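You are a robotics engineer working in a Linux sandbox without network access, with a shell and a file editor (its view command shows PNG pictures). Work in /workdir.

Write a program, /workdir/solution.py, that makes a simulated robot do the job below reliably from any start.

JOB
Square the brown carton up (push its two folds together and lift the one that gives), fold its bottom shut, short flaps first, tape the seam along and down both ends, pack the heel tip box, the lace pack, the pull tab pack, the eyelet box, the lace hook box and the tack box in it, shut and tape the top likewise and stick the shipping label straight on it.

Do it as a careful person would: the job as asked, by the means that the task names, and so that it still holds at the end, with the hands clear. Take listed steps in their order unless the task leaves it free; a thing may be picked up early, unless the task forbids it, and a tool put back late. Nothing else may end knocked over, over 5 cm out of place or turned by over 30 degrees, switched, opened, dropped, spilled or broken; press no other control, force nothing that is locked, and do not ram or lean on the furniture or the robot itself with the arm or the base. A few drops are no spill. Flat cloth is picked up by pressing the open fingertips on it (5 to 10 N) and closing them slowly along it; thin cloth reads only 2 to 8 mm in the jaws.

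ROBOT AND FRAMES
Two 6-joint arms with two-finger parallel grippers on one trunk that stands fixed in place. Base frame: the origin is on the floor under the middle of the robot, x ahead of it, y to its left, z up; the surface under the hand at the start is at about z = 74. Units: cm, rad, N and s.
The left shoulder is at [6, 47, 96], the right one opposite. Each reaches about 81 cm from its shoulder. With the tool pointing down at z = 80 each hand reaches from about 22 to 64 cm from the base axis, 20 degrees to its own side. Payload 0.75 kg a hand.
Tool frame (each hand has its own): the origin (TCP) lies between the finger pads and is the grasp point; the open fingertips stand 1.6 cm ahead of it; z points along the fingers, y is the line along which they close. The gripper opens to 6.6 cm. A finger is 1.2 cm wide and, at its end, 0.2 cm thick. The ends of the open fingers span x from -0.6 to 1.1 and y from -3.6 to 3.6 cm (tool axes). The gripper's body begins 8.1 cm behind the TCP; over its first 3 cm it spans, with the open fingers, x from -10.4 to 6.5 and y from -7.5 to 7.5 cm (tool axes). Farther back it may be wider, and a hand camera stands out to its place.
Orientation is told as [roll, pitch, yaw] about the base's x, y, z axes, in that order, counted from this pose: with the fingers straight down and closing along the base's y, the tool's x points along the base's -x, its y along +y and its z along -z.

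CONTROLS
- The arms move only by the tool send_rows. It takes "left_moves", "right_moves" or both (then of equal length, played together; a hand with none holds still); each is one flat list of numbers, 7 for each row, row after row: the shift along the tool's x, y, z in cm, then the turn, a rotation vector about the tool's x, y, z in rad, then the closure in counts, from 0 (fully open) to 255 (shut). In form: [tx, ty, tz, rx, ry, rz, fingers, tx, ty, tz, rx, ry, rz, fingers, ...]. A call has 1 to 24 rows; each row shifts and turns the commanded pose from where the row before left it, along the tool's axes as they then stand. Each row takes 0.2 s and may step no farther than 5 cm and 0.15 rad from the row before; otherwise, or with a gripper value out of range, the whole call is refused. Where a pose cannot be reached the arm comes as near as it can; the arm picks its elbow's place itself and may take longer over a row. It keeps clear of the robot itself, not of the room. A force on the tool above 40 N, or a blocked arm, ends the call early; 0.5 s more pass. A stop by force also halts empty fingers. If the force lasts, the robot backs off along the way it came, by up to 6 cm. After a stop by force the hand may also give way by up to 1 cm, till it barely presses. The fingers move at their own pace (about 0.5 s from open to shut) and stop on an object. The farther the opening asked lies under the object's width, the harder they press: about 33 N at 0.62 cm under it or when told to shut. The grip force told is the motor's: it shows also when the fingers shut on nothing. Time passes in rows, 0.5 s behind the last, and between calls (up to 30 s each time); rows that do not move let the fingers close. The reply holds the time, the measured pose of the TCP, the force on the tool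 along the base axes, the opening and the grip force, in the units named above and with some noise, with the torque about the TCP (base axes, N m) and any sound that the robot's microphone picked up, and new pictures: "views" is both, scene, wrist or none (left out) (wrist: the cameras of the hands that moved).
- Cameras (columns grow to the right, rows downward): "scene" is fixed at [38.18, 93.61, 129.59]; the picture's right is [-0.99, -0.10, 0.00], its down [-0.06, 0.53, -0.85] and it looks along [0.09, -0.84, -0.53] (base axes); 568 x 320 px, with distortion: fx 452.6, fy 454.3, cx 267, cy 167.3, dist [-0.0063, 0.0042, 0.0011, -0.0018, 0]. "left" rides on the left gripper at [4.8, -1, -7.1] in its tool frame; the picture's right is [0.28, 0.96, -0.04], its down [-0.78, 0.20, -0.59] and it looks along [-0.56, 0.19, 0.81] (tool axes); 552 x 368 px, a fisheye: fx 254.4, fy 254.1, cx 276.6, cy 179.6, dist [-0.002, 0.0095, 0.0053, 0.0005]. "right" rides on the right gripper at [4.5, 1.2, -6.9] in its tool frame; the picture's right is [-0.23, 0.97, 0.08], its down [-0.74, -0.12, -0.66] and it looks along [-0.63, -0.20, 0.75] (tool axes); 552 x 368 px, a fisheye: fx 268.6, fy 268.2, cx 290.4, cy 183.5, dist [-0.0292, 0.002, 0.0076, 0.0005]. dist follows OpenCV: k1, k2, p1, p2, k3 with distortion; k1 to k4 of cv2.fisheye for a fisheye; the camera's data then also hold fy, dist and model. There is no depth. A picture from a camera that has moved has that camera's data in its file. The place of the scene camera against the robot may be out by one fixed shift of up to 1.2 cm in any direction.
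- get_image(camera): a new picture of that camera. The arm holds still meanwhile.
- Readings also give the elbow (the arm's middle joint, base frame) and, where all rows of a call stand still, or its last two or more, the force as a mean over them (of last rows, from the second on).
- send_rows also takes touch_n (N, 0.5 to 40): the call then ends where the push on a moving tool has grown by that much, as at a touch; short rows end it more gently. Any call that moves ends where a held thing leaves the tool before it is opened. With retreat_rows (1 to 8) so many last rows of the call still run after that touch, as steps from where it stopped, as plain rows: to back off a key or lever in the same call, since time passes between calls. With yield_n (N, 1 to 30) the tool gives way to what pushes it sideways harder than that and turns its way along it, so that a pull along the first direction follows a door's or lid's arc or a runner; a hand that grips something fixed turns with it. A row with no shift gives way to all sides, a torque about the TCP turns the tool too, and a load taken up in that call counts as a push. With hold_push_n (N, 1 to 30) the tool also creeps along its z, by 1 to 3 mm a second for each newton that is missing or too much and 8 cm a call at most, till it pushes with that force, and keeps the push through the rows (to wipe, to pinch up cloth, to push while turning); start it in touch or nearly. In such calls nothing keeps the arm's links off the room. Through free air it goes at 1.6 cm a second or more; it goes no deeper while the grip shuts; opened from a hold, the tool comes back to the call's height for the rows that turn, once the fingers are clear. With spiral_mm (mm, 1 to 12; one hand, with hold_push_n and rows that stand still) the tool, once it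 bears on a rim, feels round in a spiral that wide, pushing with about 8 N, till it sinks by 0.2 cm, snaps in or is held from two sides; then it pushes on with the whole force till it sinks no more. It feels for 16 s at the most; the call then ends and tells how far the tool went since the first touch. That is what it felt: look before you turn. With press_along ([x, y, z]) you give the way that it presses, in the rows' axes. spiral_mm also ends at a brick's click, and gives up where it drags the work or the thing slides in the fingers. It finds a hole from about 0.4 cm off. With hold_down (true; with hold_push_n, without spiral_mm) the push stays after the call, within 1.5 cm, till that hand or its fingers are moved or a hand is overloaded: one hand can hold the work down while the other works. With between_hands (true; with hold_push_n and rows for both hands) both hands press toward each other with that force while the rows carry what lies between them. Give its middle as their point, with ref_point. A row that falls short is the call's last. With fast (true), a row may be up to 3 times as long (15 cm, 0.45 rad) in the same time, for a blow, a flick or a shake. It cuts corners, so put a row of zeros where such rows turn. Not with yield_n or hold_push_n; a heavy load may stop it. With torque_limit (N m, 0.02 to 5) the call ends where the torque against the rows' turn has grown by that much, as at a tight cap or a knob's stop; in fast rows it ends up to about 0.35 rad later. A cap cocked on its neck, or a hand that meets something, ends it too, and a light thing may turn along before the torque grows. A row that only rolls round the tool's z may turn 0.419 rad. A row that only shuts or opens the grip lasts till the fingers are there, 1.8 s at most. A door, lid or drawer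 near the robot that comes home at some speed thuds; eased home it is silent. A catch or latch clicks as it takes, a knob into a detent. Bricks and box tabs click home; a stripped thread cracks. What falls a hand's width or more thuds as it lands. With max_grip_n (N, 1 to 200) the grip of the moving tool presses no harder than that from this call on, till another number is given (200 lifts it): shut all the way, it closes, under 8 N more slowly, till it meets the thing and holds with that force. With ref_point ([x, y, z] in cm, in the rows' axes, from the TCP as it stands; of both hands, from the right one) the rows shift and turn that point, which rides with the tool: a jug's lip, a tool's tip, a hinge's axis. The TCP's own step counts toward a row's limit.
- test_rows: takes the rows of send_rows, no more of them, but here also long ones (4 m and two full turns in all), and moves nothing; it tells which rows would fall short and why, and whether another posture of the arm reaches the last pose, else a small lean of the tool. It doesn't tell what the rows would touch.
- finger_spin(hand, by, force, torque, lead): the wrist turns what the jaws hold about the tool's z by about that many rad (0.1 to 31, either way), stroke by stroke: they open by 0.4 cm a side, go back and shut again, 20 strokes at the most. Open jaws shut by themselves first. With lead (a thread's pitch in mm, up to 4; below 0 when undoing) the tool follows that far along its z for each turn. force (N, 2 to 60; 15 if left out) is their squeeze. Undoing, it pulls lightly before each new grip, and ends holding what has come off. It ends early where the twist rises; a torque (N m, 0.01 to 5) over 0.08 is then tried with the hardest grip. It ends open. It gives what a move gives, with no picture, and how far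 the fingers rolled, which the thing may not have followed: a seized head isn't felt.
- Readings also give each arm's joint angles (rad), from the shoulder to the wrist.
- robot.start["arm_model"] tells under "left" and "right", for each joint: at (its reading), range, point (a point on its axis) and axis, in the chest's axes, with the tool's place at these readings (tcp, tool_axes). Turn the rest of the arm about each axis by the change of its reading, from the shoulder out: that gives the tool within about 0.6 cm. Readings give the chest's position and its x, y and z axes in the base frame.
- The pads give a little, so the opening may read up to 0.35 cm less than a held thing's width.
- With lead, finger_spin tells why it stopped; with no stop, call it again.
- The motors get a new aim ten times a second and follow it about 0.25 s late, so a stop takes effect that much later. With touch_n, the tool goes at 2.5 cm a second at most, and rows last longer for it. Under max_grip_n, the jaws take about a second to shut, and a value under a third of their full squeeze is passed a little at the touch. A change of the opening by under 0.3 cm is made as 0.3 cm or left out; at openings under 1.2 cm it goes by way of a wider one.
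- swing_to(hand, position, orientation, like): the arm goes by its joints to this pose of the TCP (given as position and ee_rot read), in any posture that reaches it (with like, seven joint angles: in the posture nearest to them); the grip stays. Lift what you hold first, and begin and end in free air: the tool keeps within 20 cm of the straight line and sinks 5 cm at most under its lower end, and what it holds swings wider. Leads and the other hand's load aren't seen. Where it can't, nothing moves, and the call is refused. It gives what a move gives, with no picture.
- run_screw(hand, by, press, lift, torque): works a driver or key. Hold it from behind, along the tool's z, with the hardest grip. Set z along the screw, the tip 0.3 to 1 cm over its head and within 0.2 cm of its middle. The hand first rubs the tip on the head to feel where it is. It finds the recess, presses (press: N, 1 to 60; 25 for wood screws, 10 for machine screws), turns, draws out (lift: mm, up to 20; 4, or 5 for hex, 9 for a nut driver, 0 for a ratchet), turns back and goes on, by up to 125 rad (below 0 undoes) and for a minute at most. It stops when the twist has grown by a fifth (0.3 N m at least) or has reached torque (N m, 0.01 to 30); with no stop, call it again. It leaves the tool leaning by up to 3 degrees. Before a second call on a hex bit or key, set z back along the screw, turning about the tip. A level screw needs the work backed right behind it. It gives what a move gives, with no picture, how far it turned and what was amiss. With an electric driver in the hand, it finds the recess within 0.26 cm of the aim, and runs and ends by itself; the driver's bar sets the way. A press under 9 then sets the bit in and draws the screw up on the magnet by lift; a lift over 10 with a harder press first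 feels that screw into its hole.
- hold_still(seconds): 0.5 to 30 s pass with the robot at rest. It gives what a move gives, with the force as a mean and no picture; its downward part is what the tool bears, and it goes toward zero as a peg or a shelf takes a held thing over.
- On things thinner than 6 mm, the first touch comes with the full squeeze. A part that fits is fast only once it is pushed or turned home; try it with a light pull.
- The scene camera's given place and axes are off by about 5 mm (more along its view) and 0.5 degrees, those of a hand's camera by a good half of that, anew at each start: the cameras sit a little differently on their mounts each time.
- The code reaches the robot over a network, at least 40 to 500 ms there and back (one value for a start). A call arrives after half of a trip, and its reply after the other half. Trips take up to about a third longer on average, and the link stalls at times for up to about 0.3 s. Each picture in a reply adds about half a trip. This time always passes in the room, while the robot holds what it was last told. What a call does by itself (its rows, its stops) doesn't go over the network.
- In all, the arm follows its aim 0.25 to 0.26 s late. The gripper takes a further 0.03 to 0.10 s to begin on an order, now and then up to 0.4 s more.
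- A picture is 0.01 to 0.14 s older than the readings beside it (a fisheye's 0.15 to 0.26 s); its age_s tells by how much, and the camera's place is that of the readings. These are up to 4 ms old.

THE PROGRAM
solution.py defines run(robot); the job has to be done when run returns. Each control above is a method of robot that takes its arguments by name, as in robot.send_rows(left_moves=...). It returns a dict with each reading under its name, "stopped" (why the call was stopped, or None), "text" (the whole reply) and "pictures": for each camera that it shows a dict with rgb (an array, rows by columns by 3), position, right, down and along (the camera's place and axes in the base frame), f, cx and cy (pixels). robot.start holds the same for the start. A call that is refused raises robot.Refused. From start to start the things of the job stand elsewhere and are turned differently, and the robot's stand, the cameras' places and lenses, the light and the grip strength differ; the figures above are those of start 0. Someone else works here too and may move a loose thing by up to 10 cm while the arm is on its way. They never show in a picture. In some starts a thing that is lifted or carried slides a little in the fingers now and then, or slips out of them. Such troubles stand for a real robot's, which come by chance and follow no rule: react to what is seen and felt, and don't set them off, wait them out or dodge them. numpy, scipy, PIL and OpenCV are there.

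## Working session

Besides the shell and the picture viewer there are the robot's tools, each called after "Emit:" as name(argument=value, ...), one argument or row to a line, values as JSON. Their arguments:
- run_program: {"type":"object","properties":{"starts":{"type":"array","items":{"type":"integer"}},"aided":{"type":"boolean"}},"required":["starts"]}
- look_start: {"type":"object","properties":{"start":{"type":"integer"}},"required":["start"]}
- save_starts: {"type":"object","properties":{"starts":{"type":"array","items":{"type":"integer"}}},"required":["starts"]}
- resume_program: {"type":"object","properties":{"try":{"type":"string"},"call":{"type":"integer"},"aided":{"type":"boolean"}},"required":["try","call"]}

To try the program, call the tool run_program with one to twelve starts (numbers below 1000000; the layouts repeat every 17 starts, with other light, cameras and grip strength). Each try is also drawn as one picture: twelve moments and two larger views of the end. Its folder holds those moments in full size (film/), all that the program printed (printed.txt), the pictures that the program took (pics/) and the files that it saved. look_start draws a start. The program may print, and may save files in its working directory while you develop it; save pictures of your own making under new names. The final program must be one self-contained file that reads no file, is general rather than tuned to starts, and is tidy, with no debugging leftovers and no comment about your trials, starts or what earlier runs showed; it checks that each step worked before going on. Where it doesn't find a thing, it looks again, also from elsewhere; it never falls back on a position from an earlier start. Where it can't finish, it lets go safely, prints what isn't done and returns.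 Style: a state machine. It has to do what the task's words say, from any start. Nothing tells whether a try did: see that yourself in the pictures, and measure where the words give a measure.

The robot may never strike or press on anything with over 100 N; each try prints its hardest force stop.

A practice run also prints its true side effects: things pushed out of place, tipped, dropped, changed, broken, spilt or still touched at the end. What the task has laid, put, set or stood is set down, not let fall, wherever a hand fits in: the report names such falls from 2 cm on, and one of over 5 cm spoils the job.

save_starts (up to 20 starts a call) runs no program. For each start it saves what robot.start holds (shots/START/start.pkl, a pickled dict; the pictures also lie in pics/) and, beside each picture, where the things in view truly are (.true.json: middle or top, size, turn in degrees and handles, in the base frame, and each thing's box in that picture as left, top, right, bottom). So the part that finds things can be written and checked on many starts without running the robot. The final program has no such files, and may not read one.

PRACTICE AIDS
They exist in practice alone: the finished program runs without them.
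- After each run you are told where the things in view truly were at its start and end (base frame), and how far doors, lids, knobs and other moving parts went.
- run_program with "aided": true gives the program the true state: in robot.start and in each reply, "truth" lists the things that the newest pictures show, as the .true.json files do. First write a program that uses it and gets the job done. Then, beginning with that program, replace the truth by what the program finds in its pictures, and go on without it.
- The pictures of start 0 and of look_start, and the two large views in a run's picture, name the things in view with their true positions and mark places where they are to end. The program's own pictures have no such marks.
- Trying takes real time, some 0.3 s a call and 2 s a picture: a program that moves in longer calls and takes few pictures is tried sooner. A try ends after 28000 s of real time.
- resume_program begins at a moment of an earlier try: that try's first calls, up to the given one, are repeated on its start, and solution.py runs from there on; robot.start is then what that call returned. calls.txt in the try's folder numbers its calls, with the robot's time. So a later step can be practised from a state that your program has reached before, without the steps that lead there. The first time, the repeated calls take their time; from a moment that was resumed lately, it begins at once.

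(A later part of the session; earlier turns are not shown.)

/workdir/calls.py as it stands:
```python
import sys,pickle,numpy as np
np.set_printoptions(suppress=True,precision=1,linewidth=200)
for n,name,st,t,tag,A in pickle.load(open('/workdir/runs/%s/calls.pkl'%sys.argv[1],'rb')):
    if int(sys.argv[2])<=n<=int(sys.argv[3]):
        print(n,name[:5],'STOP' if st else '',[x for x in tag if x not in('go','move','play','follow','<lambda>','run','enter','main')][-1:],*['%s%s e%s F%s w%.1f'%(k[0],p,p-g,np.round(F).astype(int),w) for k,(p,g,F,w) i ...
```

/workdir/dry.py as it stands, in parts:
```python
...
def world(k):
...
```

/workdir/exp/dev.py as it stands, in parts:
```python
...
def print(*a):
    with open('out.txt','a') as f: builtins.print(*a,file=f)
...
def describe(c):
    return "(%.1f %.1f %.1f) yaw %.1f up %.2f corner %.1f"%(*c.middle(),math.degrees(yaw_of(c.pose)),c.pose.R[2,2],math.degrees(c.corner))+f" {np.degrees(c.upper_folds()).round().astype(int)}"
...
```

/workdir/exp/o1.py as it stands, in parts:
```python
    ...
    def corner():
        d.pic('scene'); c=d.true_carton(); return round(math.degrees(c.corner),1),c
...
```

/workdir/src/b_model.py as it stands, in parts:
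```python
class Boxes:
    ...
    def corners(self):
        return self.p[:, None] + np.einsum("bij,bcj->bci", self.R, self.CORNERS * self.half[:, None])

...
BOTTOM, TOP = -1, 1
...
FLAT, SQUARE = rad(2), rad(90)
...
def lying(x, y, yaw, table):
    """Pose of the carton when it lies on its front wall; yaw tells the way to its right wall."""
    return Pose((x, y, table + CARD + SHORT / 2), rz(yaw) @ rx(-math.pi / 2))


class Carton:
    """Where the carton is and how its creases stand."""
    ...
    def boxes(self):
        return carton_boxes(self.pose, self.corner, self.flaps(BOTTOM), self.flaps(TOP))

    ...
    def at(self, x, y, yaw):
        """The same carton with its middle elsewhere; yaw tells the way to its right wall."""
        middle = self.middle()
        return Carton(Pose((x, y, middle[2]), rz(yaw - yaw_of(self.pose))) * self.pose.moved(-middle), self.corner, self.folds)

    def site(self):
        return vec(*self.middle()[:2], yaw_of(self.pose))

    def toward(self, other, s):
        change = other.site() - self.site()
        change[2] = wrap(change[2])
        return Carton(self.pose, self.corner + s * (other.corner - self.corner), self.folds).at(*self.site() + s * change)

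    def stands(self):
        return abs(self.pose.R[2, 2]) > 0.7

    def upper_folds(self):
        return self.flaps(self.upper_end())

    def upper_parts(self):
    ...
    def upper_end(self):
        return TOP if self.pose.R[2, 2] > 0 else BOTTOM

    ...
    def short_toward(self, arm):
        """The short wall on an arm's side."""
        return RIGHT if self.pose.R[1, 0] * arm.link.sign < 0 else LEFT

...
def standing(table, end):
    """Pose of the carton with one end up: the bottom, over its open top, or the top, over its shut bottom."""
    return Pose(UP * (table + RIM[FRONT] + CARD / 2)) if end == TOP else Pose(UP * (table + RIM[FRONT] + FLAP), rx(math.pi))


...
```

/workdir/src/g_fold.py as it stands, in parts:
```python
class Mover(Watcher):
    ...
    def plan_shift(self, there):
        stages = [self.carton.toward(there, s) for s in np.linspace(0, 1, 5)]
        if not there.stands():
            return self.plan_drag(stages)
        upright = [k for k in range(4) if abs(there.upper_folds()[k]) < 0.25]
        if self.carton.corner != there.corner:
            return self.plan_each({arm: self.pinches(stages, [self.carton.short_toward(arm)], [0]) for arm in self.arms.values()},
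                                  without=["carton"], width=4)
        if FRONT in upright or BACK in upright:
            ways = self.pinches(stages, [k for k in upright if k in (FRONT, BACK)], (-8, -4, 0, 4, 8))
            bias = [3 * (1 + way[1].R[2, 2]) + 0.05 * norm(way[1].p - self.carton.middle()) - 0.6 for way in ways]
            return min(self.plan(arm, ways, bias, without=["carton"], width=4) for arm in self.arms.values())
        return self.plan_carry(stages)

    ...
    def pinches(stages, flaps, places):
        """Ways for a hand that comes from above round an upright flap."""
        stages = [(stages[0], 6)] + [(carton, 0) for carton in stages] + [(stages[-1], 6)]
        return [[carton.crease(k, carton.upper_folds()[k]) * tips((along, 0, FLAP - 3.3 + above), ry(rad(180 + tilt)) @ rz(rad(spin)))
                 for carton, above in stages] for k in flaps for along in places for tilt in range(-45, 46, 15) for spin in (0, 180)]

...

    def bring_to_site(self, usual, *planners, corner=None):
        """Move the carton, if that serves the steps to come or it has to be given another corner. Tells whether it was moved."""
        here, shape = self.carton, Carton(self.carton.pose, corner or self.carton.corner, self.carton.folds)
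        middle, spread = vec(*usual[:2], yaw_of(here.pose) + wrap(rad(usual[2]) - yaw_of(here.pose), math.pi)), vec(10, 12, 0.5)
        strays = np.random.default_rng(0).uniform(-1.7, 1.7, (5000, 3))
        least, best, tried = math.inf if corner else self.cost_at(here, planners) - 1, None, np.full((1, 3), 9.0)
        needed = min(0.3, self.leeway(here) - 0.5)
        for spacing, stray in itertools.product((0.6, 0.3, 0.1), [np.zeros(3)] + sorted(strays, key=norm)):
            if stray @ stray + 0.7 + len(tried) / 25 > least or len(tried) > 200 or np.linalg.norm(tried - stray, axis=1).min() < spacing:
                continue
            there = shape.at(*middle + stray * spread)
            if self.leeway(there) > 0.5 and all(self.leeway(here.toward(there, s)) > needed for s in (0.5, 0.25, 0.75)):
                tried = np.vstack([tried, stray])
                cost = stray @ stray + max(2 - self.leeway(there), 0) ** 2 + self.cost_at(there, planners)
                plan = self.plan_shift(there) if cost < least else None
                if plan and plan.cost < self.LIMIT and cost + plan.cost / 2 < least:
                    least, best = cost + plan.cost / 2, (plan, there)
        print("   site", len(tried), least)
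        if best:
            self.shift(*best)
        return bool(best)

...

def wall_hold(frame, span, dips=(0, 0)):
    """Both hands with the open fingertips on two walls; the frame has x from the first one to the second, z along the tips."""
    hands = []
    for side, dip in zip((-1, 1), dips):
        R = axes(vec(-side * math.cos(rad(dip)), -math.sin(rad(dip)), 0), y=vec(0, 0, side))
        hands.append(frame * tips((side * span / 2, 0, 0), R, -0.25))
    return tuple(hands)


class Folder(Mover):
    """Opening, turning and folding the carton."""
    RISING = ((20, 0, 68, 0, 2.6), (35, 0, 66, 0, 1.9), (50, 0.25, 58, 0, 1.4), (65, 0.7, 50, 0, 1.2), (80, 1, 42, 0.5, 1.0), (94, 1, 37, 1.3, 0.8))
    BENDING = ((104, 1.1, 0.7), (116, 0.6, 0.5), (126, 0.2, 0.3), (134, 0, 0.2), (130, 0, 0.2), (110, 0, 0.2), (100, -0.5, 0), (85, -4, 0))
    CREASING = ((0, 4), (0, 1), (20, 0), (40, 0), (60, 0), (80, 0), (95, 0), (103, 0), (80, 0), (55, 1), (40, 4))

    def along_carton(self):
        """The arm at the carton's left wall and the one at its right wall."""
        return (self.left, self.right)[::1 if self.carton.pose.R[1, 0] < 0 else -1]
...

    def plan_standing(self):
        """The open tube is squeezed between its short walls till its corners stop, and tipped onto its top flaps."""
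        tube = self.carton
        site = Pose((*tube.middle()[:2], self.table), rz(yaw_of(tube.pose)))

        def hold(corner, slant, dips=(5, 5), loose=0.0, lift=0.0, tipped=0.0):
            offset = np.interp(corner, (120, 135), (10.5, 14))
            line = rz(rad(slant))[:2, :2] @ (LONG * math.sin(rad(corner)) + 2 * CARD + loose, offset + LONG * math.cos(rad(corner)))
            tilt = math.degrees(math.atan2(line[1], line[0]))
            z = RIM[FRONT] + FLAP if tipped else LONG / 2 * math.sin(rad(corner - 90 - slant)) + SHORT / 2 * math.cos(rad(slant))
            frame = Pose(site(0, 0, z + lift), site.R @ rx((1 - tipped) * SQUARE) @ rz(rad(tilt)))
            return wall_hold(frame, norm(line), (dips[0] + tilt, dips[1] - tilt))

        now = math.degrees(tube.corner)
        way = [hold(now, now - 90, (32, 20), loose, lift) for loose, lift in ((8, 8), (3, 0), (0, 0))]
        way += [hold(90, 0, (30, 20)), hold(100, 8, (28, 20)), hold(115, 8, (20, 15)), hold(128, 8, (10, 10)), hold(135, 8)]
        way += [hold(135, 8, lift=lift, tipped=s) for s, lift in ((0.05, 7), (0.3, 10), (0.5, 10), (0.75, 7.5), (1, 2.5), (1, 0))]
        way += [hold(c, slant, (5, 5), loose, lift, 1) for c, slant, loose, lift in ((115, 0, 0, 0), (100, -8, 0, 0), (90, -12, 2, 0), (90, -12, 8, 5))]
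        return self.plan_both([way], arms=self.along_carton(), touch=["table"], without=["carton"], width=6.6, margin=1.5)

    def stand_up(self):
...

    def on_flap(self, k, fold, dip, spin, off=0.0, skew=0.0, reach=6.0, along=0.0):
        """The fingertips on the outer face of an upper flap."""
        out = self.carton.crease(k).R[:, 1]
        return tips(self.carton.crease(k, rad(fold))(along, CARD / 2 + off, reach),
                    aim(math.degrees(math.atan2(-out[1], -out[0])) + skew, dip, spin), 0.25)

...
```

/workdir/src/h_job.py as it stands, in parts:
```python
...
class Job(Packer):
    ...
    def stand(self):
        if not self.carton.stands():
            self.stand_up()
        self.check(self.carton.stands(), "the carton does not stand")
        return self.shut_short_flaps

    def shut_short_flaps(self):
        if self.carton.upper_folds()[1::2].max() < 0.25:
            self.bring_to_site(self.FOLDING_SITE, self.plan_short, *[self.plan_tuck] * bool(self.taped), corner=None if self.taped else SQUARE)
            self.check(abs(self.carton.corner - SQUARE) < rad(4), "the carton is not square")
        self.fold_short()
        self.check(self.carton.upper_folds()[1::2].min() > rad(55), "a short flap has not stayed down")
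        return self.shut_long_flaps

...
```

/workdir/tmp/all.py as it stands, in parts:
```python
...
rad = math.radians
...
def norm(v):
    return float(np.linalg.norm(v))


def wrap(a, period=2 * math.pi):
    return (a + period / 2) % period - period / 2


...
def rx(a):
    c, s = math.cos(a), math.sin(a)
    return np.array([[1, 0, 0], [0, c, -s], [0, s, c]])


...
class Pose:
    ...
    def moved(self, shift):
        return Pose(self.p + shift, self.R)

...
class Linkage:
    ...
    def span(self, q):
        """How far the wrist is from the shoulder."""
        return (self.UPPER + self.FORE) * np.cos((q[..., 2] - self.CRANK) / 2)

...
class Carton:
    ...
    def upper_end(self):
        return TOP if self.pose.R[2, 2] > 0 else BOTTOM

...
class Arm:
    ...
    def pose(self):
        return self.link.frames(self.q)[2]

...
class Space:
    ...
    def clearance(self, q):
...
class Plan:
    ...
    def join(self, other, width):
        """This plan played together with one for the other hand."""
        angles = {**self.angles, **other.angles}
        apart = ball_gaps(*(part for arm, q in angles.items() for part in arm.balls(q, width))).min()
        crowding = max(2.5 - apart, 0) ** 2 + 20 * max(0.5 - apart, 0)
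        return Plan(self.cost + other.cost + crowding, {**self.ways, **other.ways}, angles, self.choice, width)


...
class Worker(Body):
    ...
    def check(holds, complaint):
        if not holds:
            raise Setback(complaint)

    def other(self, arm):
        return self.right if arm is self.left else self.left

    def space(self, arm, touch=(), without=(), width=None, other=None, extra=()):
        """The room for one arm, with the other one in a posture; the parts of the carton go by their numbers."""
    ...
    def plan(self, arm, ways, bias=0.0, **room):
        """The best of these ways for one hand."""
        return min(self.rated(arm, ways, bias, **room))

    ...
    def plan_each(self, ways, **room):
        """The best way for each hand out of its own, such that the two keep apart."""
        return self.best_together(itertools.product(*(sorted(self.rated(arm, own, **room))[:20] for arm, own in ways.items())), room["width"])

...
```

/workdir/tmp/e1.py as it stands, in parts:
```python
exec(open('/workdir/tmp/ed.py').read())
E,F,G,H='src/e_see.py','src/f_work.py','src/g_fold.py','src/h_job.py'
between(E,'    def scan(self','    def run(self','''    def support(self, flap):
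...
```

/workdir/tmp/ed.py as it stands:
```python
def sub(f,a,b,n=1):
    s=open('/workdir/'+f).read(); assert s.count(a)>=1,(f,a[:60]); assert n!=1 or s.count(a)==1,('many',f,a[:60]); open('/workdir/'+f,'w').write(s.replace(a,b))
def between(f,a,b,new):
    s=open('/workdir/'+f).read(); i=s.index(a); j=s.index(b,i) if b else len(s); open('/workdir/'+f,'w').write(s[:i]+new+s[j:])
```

Emit:
resume_program(
  try="077_start104",
  call=117,
  aided=true,
)

```text
start 104: the program ran to its end; ended at 308 s after 30 calls; force stops 3, the hardest at 42 N; side effects: order carton back is still touched; picture: runs/078_start104/film.png
truly, at the start (base frame, cm): brown carton middle [41.2, 12.5, 74.2], turned -68.0 degrees; heel tip box middle [36.2, 32.2, 76.4], turned -55.0 degrees; brown carton inside top [37.1, 10.8, 82.9], turned -68.0 degrees; lace pack middle [32.8, 41.7, 75.8], turned -18.0 degrees; pull tab pack middle [27.6, 29.2, 75.7], turned 12.0 degrees; eyelet box middle [26.4, 37.2, 76.1], turned 135.0 degrees; lace hook box middle [42.3, 42.5, 76.1], turned 169.0 degrees; tack box middle [44.7, 34.8, 76.0], turned 39.0 degrees; shipping label middle [71.9, -32.7, 81.6], turned -95.0 degrees; spares board middle [34.7, 36.5, 74.3], turned 104.0 degrees; brown carton front bottom flap middle [32.5, 9.0, 74.2], turned to 0.0 degrees (shut 90.0, open 0.0); brown carton back bottom flap middle [38.9, -6.8, 75.2], turned to 0.0 degrees (shut 90.0, open 0.0); brown carton left bottom flap middle [31.5, 12.4, 74.9], turned to 0.0 degrees (shut 90.0, open 0.0); brown carton left top flap middle [48.2, 19.1, 74.9], turned to 0.0 degrees (shut 90.0, open 0.0); brown carton right bottom flap middle [40.6, -9.9, 74.5], turned to -0.0 degrees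 (shut 90.0, open 0.0); brown carton left wall middle [39.9, 15.7, 74.9], turned to 2.0 degrees (shut 90.0, open 0.0)
truly, at the end (base frame, cm): brown carton middle [42.1, -3.4, 74.2], turned -90.0 degrees; heel tip box middle [36.2, 32.2, 76.4], turned -55.0 degrees; lace pack middle [32.8, 41.7, 75.8], turned -18.0 degrees; pull tab pack middle [27.6, 29.2, 75.7], turned 12.0 degrees; eyelet box middle [26.4, 37.2, 76.1], turned 135.0 degrees; lace hook box middle [42.3, 42.5, 76.1], turned 169.0 degrees; tack box middle [44.7, 34.8, 76.0], turned 39.0 degrees; shipping label middle [71.9, -32.7, 81.6], turned -95.0 degrees; brown carton back wall middle [42.2, -3.8, 91.6], turned to 91.3 degrees (shut 90.0, open 0.0); brown carton back top flap middle [51.5, -3.9, 91.6], turned to 0.2 degrees (shut 90.0, open 0.0); brown carton left wall middle [42.2, 8.6, 82.9], turned to 88.7 degrees (shut 90.0, open 0.0); brown carton left top flap middle [51.2, 8.5, 82.9], turned to 0.0 degrees (shut 90.0, open 0.0); brown carton right wall middle [42.1, -15.8, 82.9], turned to 88.7 degrees (shut 90.0, open 0.0); brown carton right top flap middle [51.1, -15.9, 82.9], turned to 0.0 degrees (shut 90.0, open 0.0); brown carton left bottom flap middle [33.2, 8.6, 83.0], turned to 0.0 degrees (shut 90.0, open 0.0); brown carton back bottom flap middle [32.8, -3.8, 91.6], turned to 0.6 degrees (shut 90.0, open 0.0)
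truly, parts that move: brown carton front bottom flap turns from 90 (shut) to 0 (open) degrees: 0 at the start, 0 to 0 on the way, 0 at the end; brown carton back bottom flap turns from 90 (shut) to 0 (open) degrees: 0 at the start, 0 to 0.6 on the way, 0.6 at the end; brown carton left bottom flap turns from 90 (shut) to 0 (open) degrees: 0 at the start, 0 to 0 on the way, 0 at the end; brown carton left top flap turns from 90 (shut) to 0 (open) degrees: 0 at the start, 0 to 0 on the way, 0 at the end; brown carton right bottom flap turns from 90 (shut) to 0 (open) degrees: -0 at the start, -0.1 to -0 on the way, -0.1 at the end; brown carton left wall turns from 90 (shut) to 0 (open) degrees: 2 at the start, 2 to 135 on the way, 88.7 at the end; brown carton front top flap turns from 90 (shut) to 0 (open) degrees: 0 at the start, 0 to 0 on the way, 0 at the end; brown carton back wall turns from 90 (shut) to 0 (open) degrees: 178 at the start, 45 to 178 on the way, 91.3 at the end
```

```bash
cd /workdir; cut -c1-150 runs/078_start104/out.txt
```

```text
keys ['stopped', 'text', 't', 'left_position', 'left_ee_rot', 'left_contact_force', 'left_ft_torque', 'left_width', 'left_grip_force', 'left_joint ang
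   #117 begin main cost 0.3 choice 0 ['l', 'r']
   #122 st4 l tip[43.  10.9 77.9] e[ 0.    0.19 -0.12] F[-10.   6.   7.] w6.59
   #122 st4 r tip[ 43.6 -12.8  87.7] e[-0.08 -0.07  0.  ] F[-13.  -7.   5.] w6.59
    TRUE (43.3 -1.0 83.0) yaw -88.6 up -0.00 corner 97.8 [0 0 0 0]
       left tips [4.92 0.3  3.29] [ 4.92  0.26 -3.31] z [ 0.59 -0.81  0.  ]
       right tips [ 4.9   0.23 -3.26] [4.85 0.18 3.34] z [-0.21 -0.98 -0.01]
   #124 st5 l tip[43.1 10.6 83.9] e[ 0.08  0.43 -0.32] F[ 11.  -4. -12.] w6.59
   #124 st5 r tip[ 43.8 -12.3  87.8] e[ 0.08 -0.1   0.13] F[-12.  -7.   6.] w6.59
    TRUE (43.2 -1.7 83.9) yaw -88.1 up -0.00 corner 115.1 [0 0 0 0]
       left tips [0.88 0.34 3.55] [ 0.85  0.32 -3.05] z [ 0.64 -0.77  0.  ]
       right tips [ 5.5   0.34 -3.13] [5.5  0.35 3.47] z [ 0.07 -1.    0.  ]
   #126 st6 l tip[43.   9.4 88. ] e[-0.04  0.47 -0.25] F[ -2.   4. -10.] w6.59
   #126 st6 r tip[ 43.8 -11.2  88.6] e[ 0.13 -0.19  0.04] F[-13.  -7.   7.] w6.59
    TRUE (43.3 -1.8 86.2) yaw -88.3 up -0.01 corner 131.6 [0 0 0 0]
       left tips [1.7  0.28 3.31] [ 1.69  0.26 -3.29] z [ 0.56 -0.83  0.  ]
       right tips [ 6.73  0.47 -3.16] [6.72 0.47 3.44] z [ 0.23 -0.97  0.  ]
   #128 st7 l tip[43.6  8.9 89.6] e[ 0.47  0.97 -0.24] F[-13.  19.   8.] w6.59
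   #128 st7 r tip[ 44.1 -10.9  89.2] e[ 0.48 -0.85 -0.18] F[-13. -18.   6.] w6.59
    TRUE (43.8 -2.0 87.0) yaw -88.5 up -0.00 corner 135.0 [0 0 0 0]
       left tips [1.66 0.3  3.32] [ 1.72  0.22 -3.28] z [ 0.47 -0.88  0.02]
       right tips [ 7.31  0.48 -3.24] [7.28 0.51 3.36] z [ 0.3  -0.95  0.  ]
   #130 st8 l tip[43.1  8.2 94.9] e[0.06 0.22 0.03] F[ 10.  -4. -10.] w6.59
   #130 st8 r tip[ 43.7 -10.   94.9] e[0.08 0.08 0.44] F[ 7.  1. -6.] w6.59
    TRUE (42.7 -3.1 88.4) yaw -89.0 up -0.02 corner 115.1 [0 0 0 0]
       left tips [-1.45  0.22  3.92] [-1.83  0.17 -2.67] z [ 0.08 -1.    0.  ]
       right tips [12.06 -4.17 -2.64] [11.71 -4.21  3.95] z [-0.09 -1.   -0.01]
   #132 st9 l tip[43.   8.1 97.8] e[-0.11  0.12 -0.09] F[ -2.  -1. -10.] w6.59
   #132 st9 r tip[43.3 -9.8 97.7] e[-0.09  0.3   0.23] F[-3. -0. -9.] w6.59
    TRUE (42.4 -3.4 83.1) yaw -89.5 up 0.00 corner 87.9 [0 0 0 0]
       left tips [-13.39  -0.16   3.71] [-16.42  -0.19  -2.15] z [ 0.04 -1.   -0.02]
       right tips [16.08 -6.38 -1.95] [13.05 -6.43  3.91] z [-0.11 -0.99 -0.07]
   #134 st10 l tip[43.   8.1 98. ] e[-0.1   0.15  0.07] F[-13.   4.   4.] w6.59
   #134 st10 r tip[ 43.2 -10.   97.7] e[-0.08  0.02  0.11] F[-12.  -4.   4.] w6.59
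    TRUE (42.4 -3.4 83.1) yaw -89.5 up 0.00 corner 87.9 [0 0 0 0]
       left tips [-12.69  -0.18   3.18] [-17.36  -0.1   -1.48] z [ 0.02 -1.   -0.04]
       right tips [16.83 -6.15 -1.4 ] [12.15 -6.1   3.25] z [-0.1  -0.99 -0.09]
   #136 st11 l tip[43.1  8.  95.6] e[0.05 0.05 0.15] F[-8.  4.  6.] w6.59
   #136 st11 r tip[ 44.1 -10.2  97.8] e[ 0.93 -0.16  2.52] F[-5. -3. 18.] w6.42
    TRUE (42.2 -3.2 83.1) yaw -90.2 up -0.00 corner 89.6 [0 0 1 0]
       left tips [-9.48 -0.92  2.35] [-15.56  -0.96  -0.21] z [ 0.02 -1.   -0.04]
       right tips [17.68 -5.14  0.69] [11.76 -5.39  3.58] z [-0.  -1.  -0.1]
   TXT 138 stopped in row 4 (right hand): the force on the tool passed its limit at 40 N
   TXT 141 stopped in row 3 (right hand): the force on the tool passed its limit at 42 N
   TXT 144 stopped in row 3 (right hand): the force on the tool passed its limit at 42 N
   #146 st12 l tip[44.4  8.1 95.6] e[0. 0. 0.] F[ 2. -0. -2.] w6.52
   #146 st12 r tip[ 46.  -11.1  98.1] e[0. 0. 0.] F[-1.  0. -2.] w6.12
    TRUE (42.3 -3.3 83.2) yaw -90.3 up -0.00 corner 88.7 [0 0 1 0]
       left tips [-9.18 -0.82  2.62] [-15.7   -0.12   1.88] z [-0.1  -0.99 -0.03]
       right tips [18.11 -4.47  3.22] [11.66 -5.04  4.49] z [ 0.08 -1.   -0.06]
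END #147 t308 real53
```

```bash
cd /workdir; ls -t exp | head -80 | tr '\n' ' '; ls old; cat dry.py; cat dryall.sh
```

```text
stand.py dev.py squeeze.py o1.py until_short.py all.py dev6.py
exp6
src6
"""dry.py layouts... : whole job without simulator, vision replaced by the belief"""
import sys,os
sys.path.insert(0,'/workdir/tmp'); os.makedirs('/workdir/tmp/dry',exist_ok=True); os.chdir('/workdir/tmp/dry')
import L; from L import *
LAY=pickle.load(open('/workdir/tmp/layouts.pkl','rb')); FOUND=pickle.load(open('/workdir/tmp/found.pkl','rb'))
def world(k):
    class Fake:
        class Refused(Exception): pass
        start=pickle.load(open('/workdir/shots/%s/start.pkl'%max(k,1),'rb'))
        def __getattr__(s,name):
            def call(**kw):
                r=dict(D.reply); r.update(stopped=None,text='',pictures={},truth=None); r['t']+=0.8+kw.get('seconds',0)+max(len(kw.get(a+'_moves',())) for a in SIDES)/35
                for side,a in D.arms.items():
                    r[side+'_joint angles']=list(np.insert(a.goal_q-a.offsets,2,0)); r[side+'_width']=round(max(6.6*(1-a.grip/255),{'tape':2*(side=='right'),'pack':4.5*(side=='left')}.get(D.state,0)),2)
                    if D.state=='square_up': r[side+'_joint angles'][0]-=0.026
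                return r
            return call
    class Dry(Dev):
        TRIES=1
        def nothing(s,*a,**k): return []
        show=snap=see_carton=confirm=confirm_carton=see_grasp=pictures=check=nothing
        def tape_seen(s,*a): return [1,1,1]
        def see_label(s): return s.label_laid
        def search(s,name,*a): return {'tape gun':s.gun,'shipping label':s.label}.get(name) or s.things[name][0][0].ahead(-s.halves[name][2]),1
        def see_inside(s,name): s.packed[name]=s.slot(name); return True
    D=Dry(Fake()); T=LAY[k]; c=T['brown carton']; D.table=c['foot_top_z'][0]; D.carton=Carton(lying(*c['centre'][:2],rad(c['yaw']),D.table),FLAT)
    P=lambda n,d=0:Pose(T[n]['centre'],rz(rad(T[n]['yaw']+d)))
    D.outline=FOUND[k]['hull']; lf=dec(FOUND[k]['leaf']); D.things['leaflet']=[(lf*p*Pose((3,0,0)),np.add(h,(3,0,0))) for p,h in LEAFLET]
    D.things['board']=[(P('spares board'),np.array(T['spares board']['size'])/2)]; D.note_gun(P('red tape gun')*Pose((14.13,-5.05,0))); D.note_label(P('shipping label',90))
    D.halves={n:vec(*ITEMS[n][0])*T['lace pack']['size'][0]/8.59/2 for n in ITEMS}
    for n in ITEMS: D.note_item(n,P(n).ahead(-D.halves[n][2]))
    D.survey=D.square_up; return D
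if __name__=='__main__':
    L.locate=lambda *a:(0,0,0)
    for k in map(int,sys.argv[1:]):
        print('#### layout',k); world(k).run()
#!/bin/bash
cd /workdir; python3 dry.py 0 1 2 3 4 5 6 7 8 > tmp/dry_a.txt 2>&1 & python3 dry.py 9 10 11 12 13 14 15 16 > tmp/dry_b.txt 2>&1; wait; cat tmp/dry_a.txt tmp/dry_b.txt | grep -E "####|!!|finish|Error|cost ([4-9]|[0-9][0-9])\." | cut -c1-160
```

```bash
cd /workdir; cp -r src old/src9; python3 - <<'EOF'
import sys; sys.path.insert(0,'tmp')
from ed import *
between('src/b_model.py',"    def toward(self, other, s):","    def stands(self):",'''    def toward(self, other, s):
        """The carton part of the way to another one; if it is tipped on the way, it is lifted just clear of the table."""
        change = other.site() - self.site()
        change[2] = wrap(change[2])
        tip = wrap(math.atan2(*other.pose.R[2, 1:]) - math.atan2(*self.pose.R[2, 1:]))
        carton = Carton(self.pose * Pose(R=rx(s * tip)), self.corner + s * (other.corner - self.corner), self.folds)
        if abs(tip) > 0.1:
            carton.pose.p[2] += self.boxes().corners()[..., 2].min() - carton.boxes().corners()[..., 2].min() + (0 < s < 1)
        return carton.at(*self.site() + s * change)

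''')
sub('src/g_fold.py','''        stages = [self.carton.toward(there, s) for s in np.linspace(0, 1, 5)]
''','''        stages = [self.carton.toward(there, s) for s in np.linspace(0, 1, 7 if there.stands() != self.carton.stands() else 5)]
''')
sub('src/g_fold.py','''        if self.carton.corner != there.corner:
            return self.plan_each({arm: self.pinches(stages, [self.carton.short_toward(arm)], [0]) for arm in self.arms.values()},
                                  without=["carton"], width=4)
''','''        if self.carton.corner != there.corner:
            return self.plan_each({arm: self.pinches(stages, [self.carton.short_toward(arm)], [0]) for arm in self.arms.values()},
                                  without=["carton"], width=4)
''')
sub('src/g_fold.py','''    def bring_to_site(self, usual, *planners, corner=None):
        """Move the carton, if that serves the steps to come or it has to be given another corner. Tells whether it was moved."""
        here, shape = self.carton, Carton(self.carton.pose, corner or self.carton.corner, self.carton.folds)
''','''    def squared(self):
        """The carton standing square where it is, with its bottom up."""
        return Carton(standing(self.table, BOTTOM), SQUARE, self.carton.folds).at(*self.carton.site())

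    def bring_to_site(self, usual, *planners, shape=None):
        """Move the carton, if that serves the steps to come or it has to be given another shape. Tells whether it was moved."""
        here = self.carton
''')
sub('src/g_fold.py',"math.inf if corner else","math.inf if shape else")
sub('src/g_fold.py',"there = shape.at(","there = (shape or here).at(")
between('src/g_fold.py',"    def plan_standing(self):","    def on_flap(",'''    def plan_standing(self):
        return self.plan_shift(self.squared())

''')
between('src/g_fold.py',"def wall_hold(","class Folder(",'')
sub('src/h_job.py','''        if not self.carton.stands():
            self.stand_up()
        self.check(self.carton.stands(), "the carton does not stand")
''','''        self.bring_to_site(self.FOLDING_SITE, self.plan_short, shape=self.squared())
        self.check(self.carton.stands() and abs(self.carton.corner - SQUARE) < rad(4), "the carton does not stand square")
''')
sub('src/h_job.py','''        if self.carton.upper_folds()[1::2].max() < 0.25:
            self.bring_to_site(self.FOLDING_SITE, self.plan_short, *[self.plan_tuck] * bool(self.taped), corner=None if self.taped else SQUARE)
            self.check(abs(self.carton.corner - SQUARE) < rad(4), "the carton is not square")
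''','''        if self.taped and self.carton.upper_folds()[1::2].max() < 0.25:
            self.bring_to_site(self.FOLDING_SITE, self.plan_short, self.plan_tuck)
''')
EOF
cat > tmp/st.py <<'EOF'
import sys; sys.path.insert(0,'/workdir')
from dry import *
import builtins
D=world(2)
for x in (33,38,43,48):
  for y,yaw in ((0,-90),(-5,-100),(4,-80),(0,-115)):
    D.carton=Carton(lying(x,y,rad(yaw),D.table),rad(84)).at(x,y,rad(yaw))
    p=D.plan_standing()
    builtins.print(x,y,yaw,round(p.cost,1),[(a.side[0],w[1].R[:,2].round(2),w[1].R[:,0].round(1)) for a,w in p.ways.items()])
EOF
python3 tmp/st.py
```

```text
33 0 -90 inf []
33 -5 -100 inf []
33 4 -80 inf []
33 0 -115 inf []
38 0 -90 inf []
38 -5 -100 inf []
38 4 -80 inf []
38 0 -115 inf []
43 0 -90 inf []
43 -5 -100 inf []
43 4 -80 inf []
43 0 -115 inf []
48 0 -90 inf []
48 -5 -100 inf []
48 4 -80 inf []
48 0 -115 inf []
```

```bash
cd /workdir; cat > tmp/st.py <<'EOF'
import sys; sys.path.insert(0,'/workdir')
from dry import *
import builtins
D=world(2)
D.carton=Carton(lying(43,0,rad(-90),D.table),rad(84)).at(43,0,rad(-90))
there=D.squared(); stages=[D.carton.toward(there,s) for s in np.linspace(0,1,7)]
for c in stages: builtins.print(describe(c), c.upper_end())
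EOF
python3 tmp/st.py
```

```text
(43.0 0.0 82.8) yaw -90.0 up 0.00 corner 84.0 [0 0 0 0] 1
(43.0 0.0 87.1) yaw -90.0 up -0.26 corner 85.0 [0 0 0 0] -1
(43.0 0.0 89.5) yaw -90.0 up -0.50 corner 86.0 [0 0 0 0] -1
(43.0 0.0 90.9) yaw -90.0 up -0.71 corner 87.0 [0 0 0 0] -1
(43.0 0.0 91.3) yaw -90.0 up -0.87 corner 88.0 [0 0 0 0] -1
(43.0 -0.0 90.5) yaw -90.0 up -0.97 corner 89.0 [0 0 0 0] -1
(43.0 0.0 87.7) yaw -90.0 up -1.00 corner 90.0 [0 0 0 0] -1
```

```bash
cd /workdir; python3 - <<'EOF'
import sys; sys.path.insert(0,'tmp')
from ed import *
sub('src/b_model.py',"TOP if self.pose.R[2, 2] > 0 else BOTTOM","TOP if self.pose.R[2, 2] > 0.7 else BOTTOM")
EOF
cat > tmp/st.py <<'EOF'
import sys; sys.path.insert(0,'/workdir')
from dry import *
import builtins
D=world(2)
for x in (33,38,43,48):
  for y,yaw in ((0,-90),(-5,-100),(4,-80),(0,-115)):
    D.carton=Carton(lying(x,y,rad(yaw),D.table),rad(84)).at(x,y,rad(yaw))
    p=D.plan_standing()
    builtins.print(x,y,yaw,round(p.cost,1),[(a.side[0],w[1].R[:,2].round(2),w[1].R[:,0].round(1)) for a,w in p.ways.items()])
EOF
python3 tmp/st.py | sed 's/array//g'
```

```text
33 0 -90 85.9 [('l', ([ 0.87,  0.05, -0.5 ]), ([-0.5,  0.1, -0.9])), ('r', ([ 0.87,  0.05, -0.5 ]), ([-0.5,  0.1, -0.9]))]
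33 -5 -100 255.3 [('l', ([ 0.98, -0.17,  0.  ]), ([ 0. ,  0.1, -1. ])), ('r', ([ 0.71, -0.05, -0.7 ]), ([ 0.7, -0.2,  0.7]))]
33 4 -80 245.9 [('l', ([ 0.68,  0.2 , -0.7 ]), ([0.7, 0. , 0.7])), ('r', ([ 0.98,  0.17, -0.  ]), ([-0. ,  0.1, -1. ]))]
33 0 -115 377.5 [('l', ([ 0.86, -0.43,  0.26]), ([-0.3,  0. ,  1. ])), ('r', ([ 0.67, -0.23, -0.7 ]), ([ 0.6, -0.4,  0.7]))]
38 0 -90 260.9 [('l', ([ 0.97,  0.03, -0.26]), ([-0.3,  0.1, -1. ])), ('r', ([ 0.97,  0.03, -0.26]), ([-0.3,  0.1, -1. ]))]
38 -5 -100 391.2 [('l', ([ 0.95, -0.19,  0.26]), ([-0.3, -0.1,  1. ])), ('r', ([ 0.86, -0.1 , -0.5 ]), ([-0.5,  0.2, -0.9]))]
38 4 -80 399.2 [('l', ([ 0.84,  0.2 , -0.5 ]), ([-0.5,  0. , -0.9])), ('r', ([0.96, 0.14, 0.26]), ([-0.2, -0.1,  1. ]))]
38 0 -115 217.5 [('l', ([ 0.91, -0.42,  0.  ]), ([-0. , -0.1,  1. ])), ('r', ([ 0.67, -0.23, -0.7 ]), ([ 0.6, -0.4,  0.7]))]
43 0 -90 282.9 [('l', ([1., 0., 0.]), ([ 0. ,  0.1, -1. ])), ('r', ([ 1.,  0., -0.]), ([-0. ,  0.1, -1. ]))]
43 -5 -100 481.5 [('l', ([ 0.95, -0.19,  0.26]), ([-0.3, -0.1,  1. ])), ('r', ([ 0.96, -0.14, -0.26]), ([-0.2,  0.1, -1. ]))]
43 4 -80 490.3 [('l', ([ 0.95,  0.19, -0.26]), ([-0.3,  0.1, -1. ])), ('r', ([0.96, 0.14, 0.26]), ([-0.2, -0.1,  1. ]))]
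43 0 -115 324.1 [('l', ([ 0.86, -0.43,  0.26]), ([-0.3,  0. ,  1. ])), ('r', ([ 0.67, -0.23, -0.7 ]), ([-0.6,  0.4, -0.7]))]
48 0 -90 711.9 [('l', ([ 0.97, -0.03,  0.26]), ([-0.3, -0.1,  1. ])), ('r', ([ 0.97, -0.03,  0.26]), ([-0.3, -0.1,  1. ]))]
48 -5 -100 inf []
48 4 -80 inf []
48 0 -115 inf []
```

```bash
cd /workdir; cat > tmp/st.py <<'EOF'
import sys; sys.path.insert(0,'/workdir')
from dry import *
import builtins
D=world(2)
builtins.print([round(min(h[0][0] for h in FOUND[k]['hull'])) for k in range(17)])
for x in (38,43,48):
  for x1 in (33,37,41):
    D.carton=Carton(lying(x,0,rad(-90),D.table),rad(84)).at(x,0,rad(-90))
    there=D.squared().at(x1,0,rad(-90)); stages=[D.carton.toward(there,s) for s in np.linspace(0,1,7)]
    out=[]
    for along in (-5,0,5):
        ways=D.pinches(stages,[D.carton.short_toward(D.left)],[along])
        p=D.plan(D.left,ways,without=['carton'],width=4); w=p.ways[D.left]; q=p.angles[D.left]
        out.append('%d: %.1f dip%.0f x%.0f span%.0f free%s'%(along,p.cost,math.degrees(math.asin(-w[1].R[2,2])),w[1].R[2,0],D.left.link.span(q).max(),D.space(D.left,without=['carton'],width=4).clearance(q)[:3].round(1)))
    builtins.print(x,x1,*out,sep=' | ')
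EOF
python3 tmp/st.py | sed 's/array//g'
```

```text
[21, 22, 21, 27, 24, 22, 22, 22, 22, 22, 22, 22, 26, 25, 27, 22, 21]
38 | 33 | -5: 105.8 dip45 x-1 span56 free[-3.6 -3.6  4.4] | 0: 45.9 dip30 x-1 span58 free[-1.5 -1.5  5.6] | 5: 5.7 dip15 x-1 span59 free[0.5 0.5 5.7]
38 | 37 | -5: 204.4 dip30 x-1 span57 free[-6.5 -4.7  3.4] | 0: 133.2 dip15 x-1 span58 free[-4.5 -4.4  5.1] | 5: 65.0 dip-0 x-1 span58 free[-2.2 -2.2  5.1]
38 | 41 | -5: 320.8 dip15 x-1 span57 free[-9.4 -4.5  0.5] | 0: 230.5 dip-0 x-1 span57 free[-7.2 -4.6  2.4] | 5: 157.7 dip-15 x-1 span57 free[-5.2 -5.2  4. ]
43 | 33 | -5: 105.8 dip45 x-1 span56 free[-3.6  0.8  5.1] | 0: 45.9 dip30 x-1 span58 free[-1.5  0.3  5.5] | 5: 5.7 dip15 x-1 span59 free[0.5 1.4 5.6]
43 | 37 | -5: 164.2 dip15 x-1 span55 free[-5.4 -4.1  0.5] | 0: 133.2 dip15 x-1 span58 free[-4.5  0.6  5. ] | 5: 65.0 dip-0 x-1 span58 free[-2.2  0.3  5. ]
43 | 41 | -5: 165.6 dip15 x-1 span57 free[-5.4 -4.1  0.6] | 0: 138.8 dip-0 x-1 span57 free[-4.6 -4.6  2.9] | 5: 157.7 dip-15 x-1 span57 free[-5.2 -5.2  4. ]
48 | 33 | -5: 9.8 dip45 x-1 span56 free[-0.2  3.1  4.9] | 0: 15.0 dip15 x-1 span56 free[-0.4  0.9  4.9] | 5: 3.2 dip-0 x-1 span56 free[0.3 0.3 4.9]
48 | 37 | -5: 22.8 dip30 x-1 span57 free[-0.7  1.1  4.7] | 0: 17.1 dip15 x-1 span58 free[-0.4  0.9  4.9] | 5: 5.3 dip-0 x-1 span58 free[0.3 0.3 4.9]
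48 | 41 | -5: 119.8 dip15 x-1 span57 free[-4.1 -4.1  3.6] | 0: 138.8 dip-0 x-1 span57 free[-4.6 -4.6  4.1] | 5: 157.7 dip-15 x1 span57 free[-5.2 -5.2  2.7]
```

```bash
cd /workdir; sed -n '/== turn /,/== pack/p' runs/077_start108/out.txt | head -30 | cut -c1-150; for s in 102 103 107 108 109; do echo $s; python3 calls.py 077_start$s 150 420 | grep -A0 "turn_over" | cut -c1-150; done
```

```text
== turn #331 t727 real882 cpu66
   site 134 6.141768365359048
   shift to [ 30.06   8.36 -94.64]
   #331 begin shift cost 1.3 choice 4 ['l', 'r']
   confirm carton 0.7790697674418605 76
   carton share 0.89
       seen  (30.5 8.3 87.4) yaw -91.1 up -1.00 corner 89.4 [90 90 89 90]
   #344 begin turn_over cost 1.6 choice 3 ['l', 'r']
   confirm carton 0.6 40
   TXT 348 stopped in row 6 (right hand): the force on the tool passed its limit at 40 N
   TXT 351 stopped in row 2 (right hand): the force on the tool passed its limit at 40 N
   carton share 0.56
   carton share 0.59
       meant (30.5 8.3 78.9) yaw -91.1 up 1.00 corner 90.0 [0 0 0 0]
       seen  (28.3 8.1 78.9) yaw -90.9 up 1.00 corner 90.2 [ 11  12 -12  -4]
       TRUE  (31.5 8.2 82.6) yaw -90.5 up -0.00 corner 89.0 [90 90 90 90]
== pack #366 t807 real1066 cpu153
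102
348 send_  ['turn_over'] l[36.3 21.6 85.4] e[ 0.7  0.9 -0.4] F[-12  30  11] w6.5 r[38.7 -3.8 85.8] e[ 1.2 -1.6  0. ] F[-10 -31  12] w6.5
349 send_  ['turn_over'] l[36.3 21.3 84.6] e[ 0.6  0.6 -0.7] F[-9 21  8] w6.6 r[38.8 -3.9 85.2] e[ 1.3 -1.7 -0.1] F[ -9 -28   9] w6.6
350 send_  ['turn_over'] l[36.3 21.3 81.5] e[ 0.6  0.6 -0. ] F[-14  30  21] w6.4 r[38.7 -3.8 81.4] e[ 1.2 -1.6 -0. ] F[-11 -34  17] w6.5
351 send_  ['turn_over'] l[35.7 26.2 83.8] e[0.5 0.7 0.3] F[  5  -1 -14] w6.6 r[39.1 -8.7 84.1] e[ 1.2 -1.6  0.6] F[  8   5 -11] w6.6
103
236 send_  ['turn_over'] l[34.2 14.6 86.6] e[ 0.4  0.8 -0.1] F[-10  23  10] w6.6 r[ 35.7 -10.1  86.4] e[ 0.6 -1.  -0.3] F[-10 -24   9] w6.6
237 send_  ['turn_over'] l[34.2 14.5 85.9] e[ 0.4  0.7 -0.3] F[-4 16  8] w6.5 r[ 35.7 -10.1  85.7] e[ 0.5 -0.9 -0.5] F[  2 -15   4] w6.6
238 send_  ['turn_over'] l[34.4 14.6 82.1] e[ 0.5  0.8 -0.3] F[-8 18 10] w6.5 r[ 35.6 -10.   82. ] e[ 0.5 -0.9 -0.3] F[-10 -20  11] w6.6
239 send_  ['turn_over'] l[33.5 18.4 84.5] e[-0.  -0.2  0.2] F[  6  -3 -13] w6.5 r[ 35.4 -13.8  84.3] e[-0.1  0.2 -0. ] F[ 10   4 -12] w6.6
107
193 send_  ['turn_over'] l[37.9 13.3 85.9] e[ 0.4  1.  -0. ] F[-14  27  10] w6.6 r[ 42.9 -11.3  86.1] e[ 1.  -1.1  0.1] F[-11 -22   8] w6.6
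194 send_  ['turn_over'] l[38.1 13.1 85.5] e[ 0.6  0.8 -0. ] F[-9 17 11] w6.6 r[ 42.9 -11.2  85.1] e[ 1.  -0.9 -0.3] F[  7 -14   1] w6.6
195 send_  ['turn_over'] l[37.9 13.2 81.2] e[ 0.4  0.9 -0.4] F[-10  16   8] w6.6 r[ 42.6 -11.3  81.5] e[ 0.7 -1.  -0.1] F[-14 -20   9] w6.6
196 send_  ['turn_over'] l[36.6 17.  83.8] e[ 0.  -0.1  0.2] F[  7  -4 -11] w6.5 r[ 42.7 -14.7  83.8] e[-0.2  0.4  0.2] F[ 13   5 -11] w6.6
108
348 send_ STOP ['turn_over'] l[31.1 20.7 85.4] e[0.4 1.  0. ] F[ 0  0 -1] w6.6 r[31.2 -4.3 85.6] e[ 1.  -1.1  0.2] F[ 0  1 -1] w6.6
349 swing  ['turn_over'] l[31.1 20.7 85.4] e[0. 0. 0.] F[-2  1 -2] w6.6 r[31.2 -4.3 85.6] e[ 1.  -1.1  0.2] F[-1  0  0] w6.6
350 swing  ['turn_over'] l[31.1 20.7 85.4] e[0. 0. 0.] F[-3  0  0] w6.6 r[31.2 -4.3 85.6] e[-0. -0. -0.] F[-1  0 -1] w6.6
351 send_ STOP ['turn_over'] l[31.2 20.8 85.4] e[0.5 1.1 0. ] F[ 2 -1  0] w6.6 r[31.4 -4.2 85.6] e[ 1.2 -1.   0.2] F[ 2  2 -1] w6.6
--
355 send_  ['turn_over'] l[31.2 20.5 84.7] e[ 0.5  0.7 -0.2] F[-7 21  9] w6.6 r[30.9 -4.3 84.1] e[ 0.7 -1.1 -0.8] F[ -5 -25  10] w6.6
356 send_  ['turn_over'] l[31.2 20.5 81. ] e[ 0.5  0.8 -0.1] F[-6 23  9] w6.6 r[30.9 -4.4 80.2] e[ 0.7 -1.1 -0.8] F[ -8 -28  11] w6.5
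357 send_  ['turn_over'] l[30.9 24.5 83.1] e[ 0.1 -0.1  0.1] F[  6  -1 -12] w6.6 r[30. -8. 83.] e[-0.1  0.1 -0. ] F[  7   6 -13] w6.6
109
207 send_  ['turn_over'] l[35.4 11.3 85.3] e[-0.   0.6  0.1] F[-14  25  13] w6.6 r[ 45.4 -12.   85.9] e[ 1.7 -1.2  0.7] F[ 21 -11 -11] w6.6
208 send_  ['turn_over'] l[35.8 11.3 84.7] e[ 0.3  0.6 -0. ] F[-7 17 11] w6.6 r[ 45.  -12.   84.5] e[ 1.4 -1.3 -0.2] F[  9 -12   0] w6.6
209 send_  ['turn_over'] l[35.9 11.5 80.7] e[ 0.4  0.8 -0.1] F[-11  19  15] w6.6 r[ 45. -12.  81.] e[ 1.4 -1.3  0.2] F[-14 -22   9] w6.6
210 send_  ['turn_over'] l[33.6 15.1 82.9] e[-0.1 -0.2  0.1] F[  4  -4 -12] w6.6 r[ 45.8 -15.   83.5] e[0.4 0.4 0.7] F[ 17   4 -12] w6.6
```

```bash
cd /workdir; cat > tmp/drift.py <<'EOF'
import sys,pickle,glob,numpy as np
np.set_printoptions(suppress=True,precision=1,linewidth=200)
for d in sorted(glob.glob('/workdir/runs/%s*'%sys.argv[1])):
    out=[]
    for n,name,st,t,tag,A in pickle.load(open(d+'/calls.pkl','rb')):
        if 'arrives' in tag and not st and name=='send_rows':
            for k,(p,g,F,w) in A.items():
                e=np.linalg.norm(p-g)
                if e>0.6: out.append('%d%s%.1f'%(n,k[0],e))
    print(d[-8:],' '.join(out))
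EOF
python3 tmp/drift.py 077
```

```text
start102 62r0.8 160r1.4 218l0.6 219l0.6 221l0.6 232r2.2 306r1.3 352l2.2 352r2.0 353l34.8 353r8.9 473r0.6 477r0.6 480r0.6 483r0.6 485r0.6 486r0.6 494r0.7 498r0.7 501r0.7 504r0.7
start103 198r1.4 209r0.6 324l0.8 325l0.8 352l0.8 355l0.8 422r0.6 449r1.4
start104 22l8.8
start105 
start106 
start107 156r1.3 248r0.6 250r0.6 251r0.6 410r1.4
start108 30l0.6 48r5.6 172r0.6 173r0.7 296r0.6 297r0.6 299r0.6 301r0.7 302r0.7 303r0.7 310r1.5 329r0.8 332r0.6 333r0.7 346r0.7 390r1.7 394r1.4 398r1.4 401r1.4 405r1.4 408r1.4 410r1.4 415r1.4 423r1.4 424r1.4 430r2.0 434r2.2 438r2.2 441l0.7 441r2.2 444l0.6 444r2.1 446r2.1 451r2.1 452r2.1 460r2.1 461r2.1 467r3.1 471r3.3 475r3.2 478r3.2 481r3.2 483r3.2 488r3.2 489r3.2 497r3.2 498r3.2 504r2.9 508r2.8 512r2.9 515r2.9 518r2.9 525r3.6 529r3.6 533r3.7 535r3.7 540r0.7 541r0.7 542r0.7 548r0.7 551r0.7 558r4.2 562r4.2 564r4.2 569r1.0 570r1.0 576r1.0 579r1.0 581r1.0 586r1.0 592r1.0 595r1.0 597r1.0 602r1.0 611r1.0 614r1.0 616r1.0 624r1.0 630r1.0 633r1.0 635r1.0 640r1.0 648r1.0 651r1.0 658r1.0 659r3.4 663l0.6 663r3.4 803l0.7 856r0.8 857r0.8
start109 84l0.6 167r1.6 192r0.8 204r0.6 205r0.8 211l9.3 211r5.4 422r0.7 423r0.7 424r0.7 431r1.4 487r0.7 488r0.7 504r0.6 506r0.7 516r0.7 518r0.6
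```

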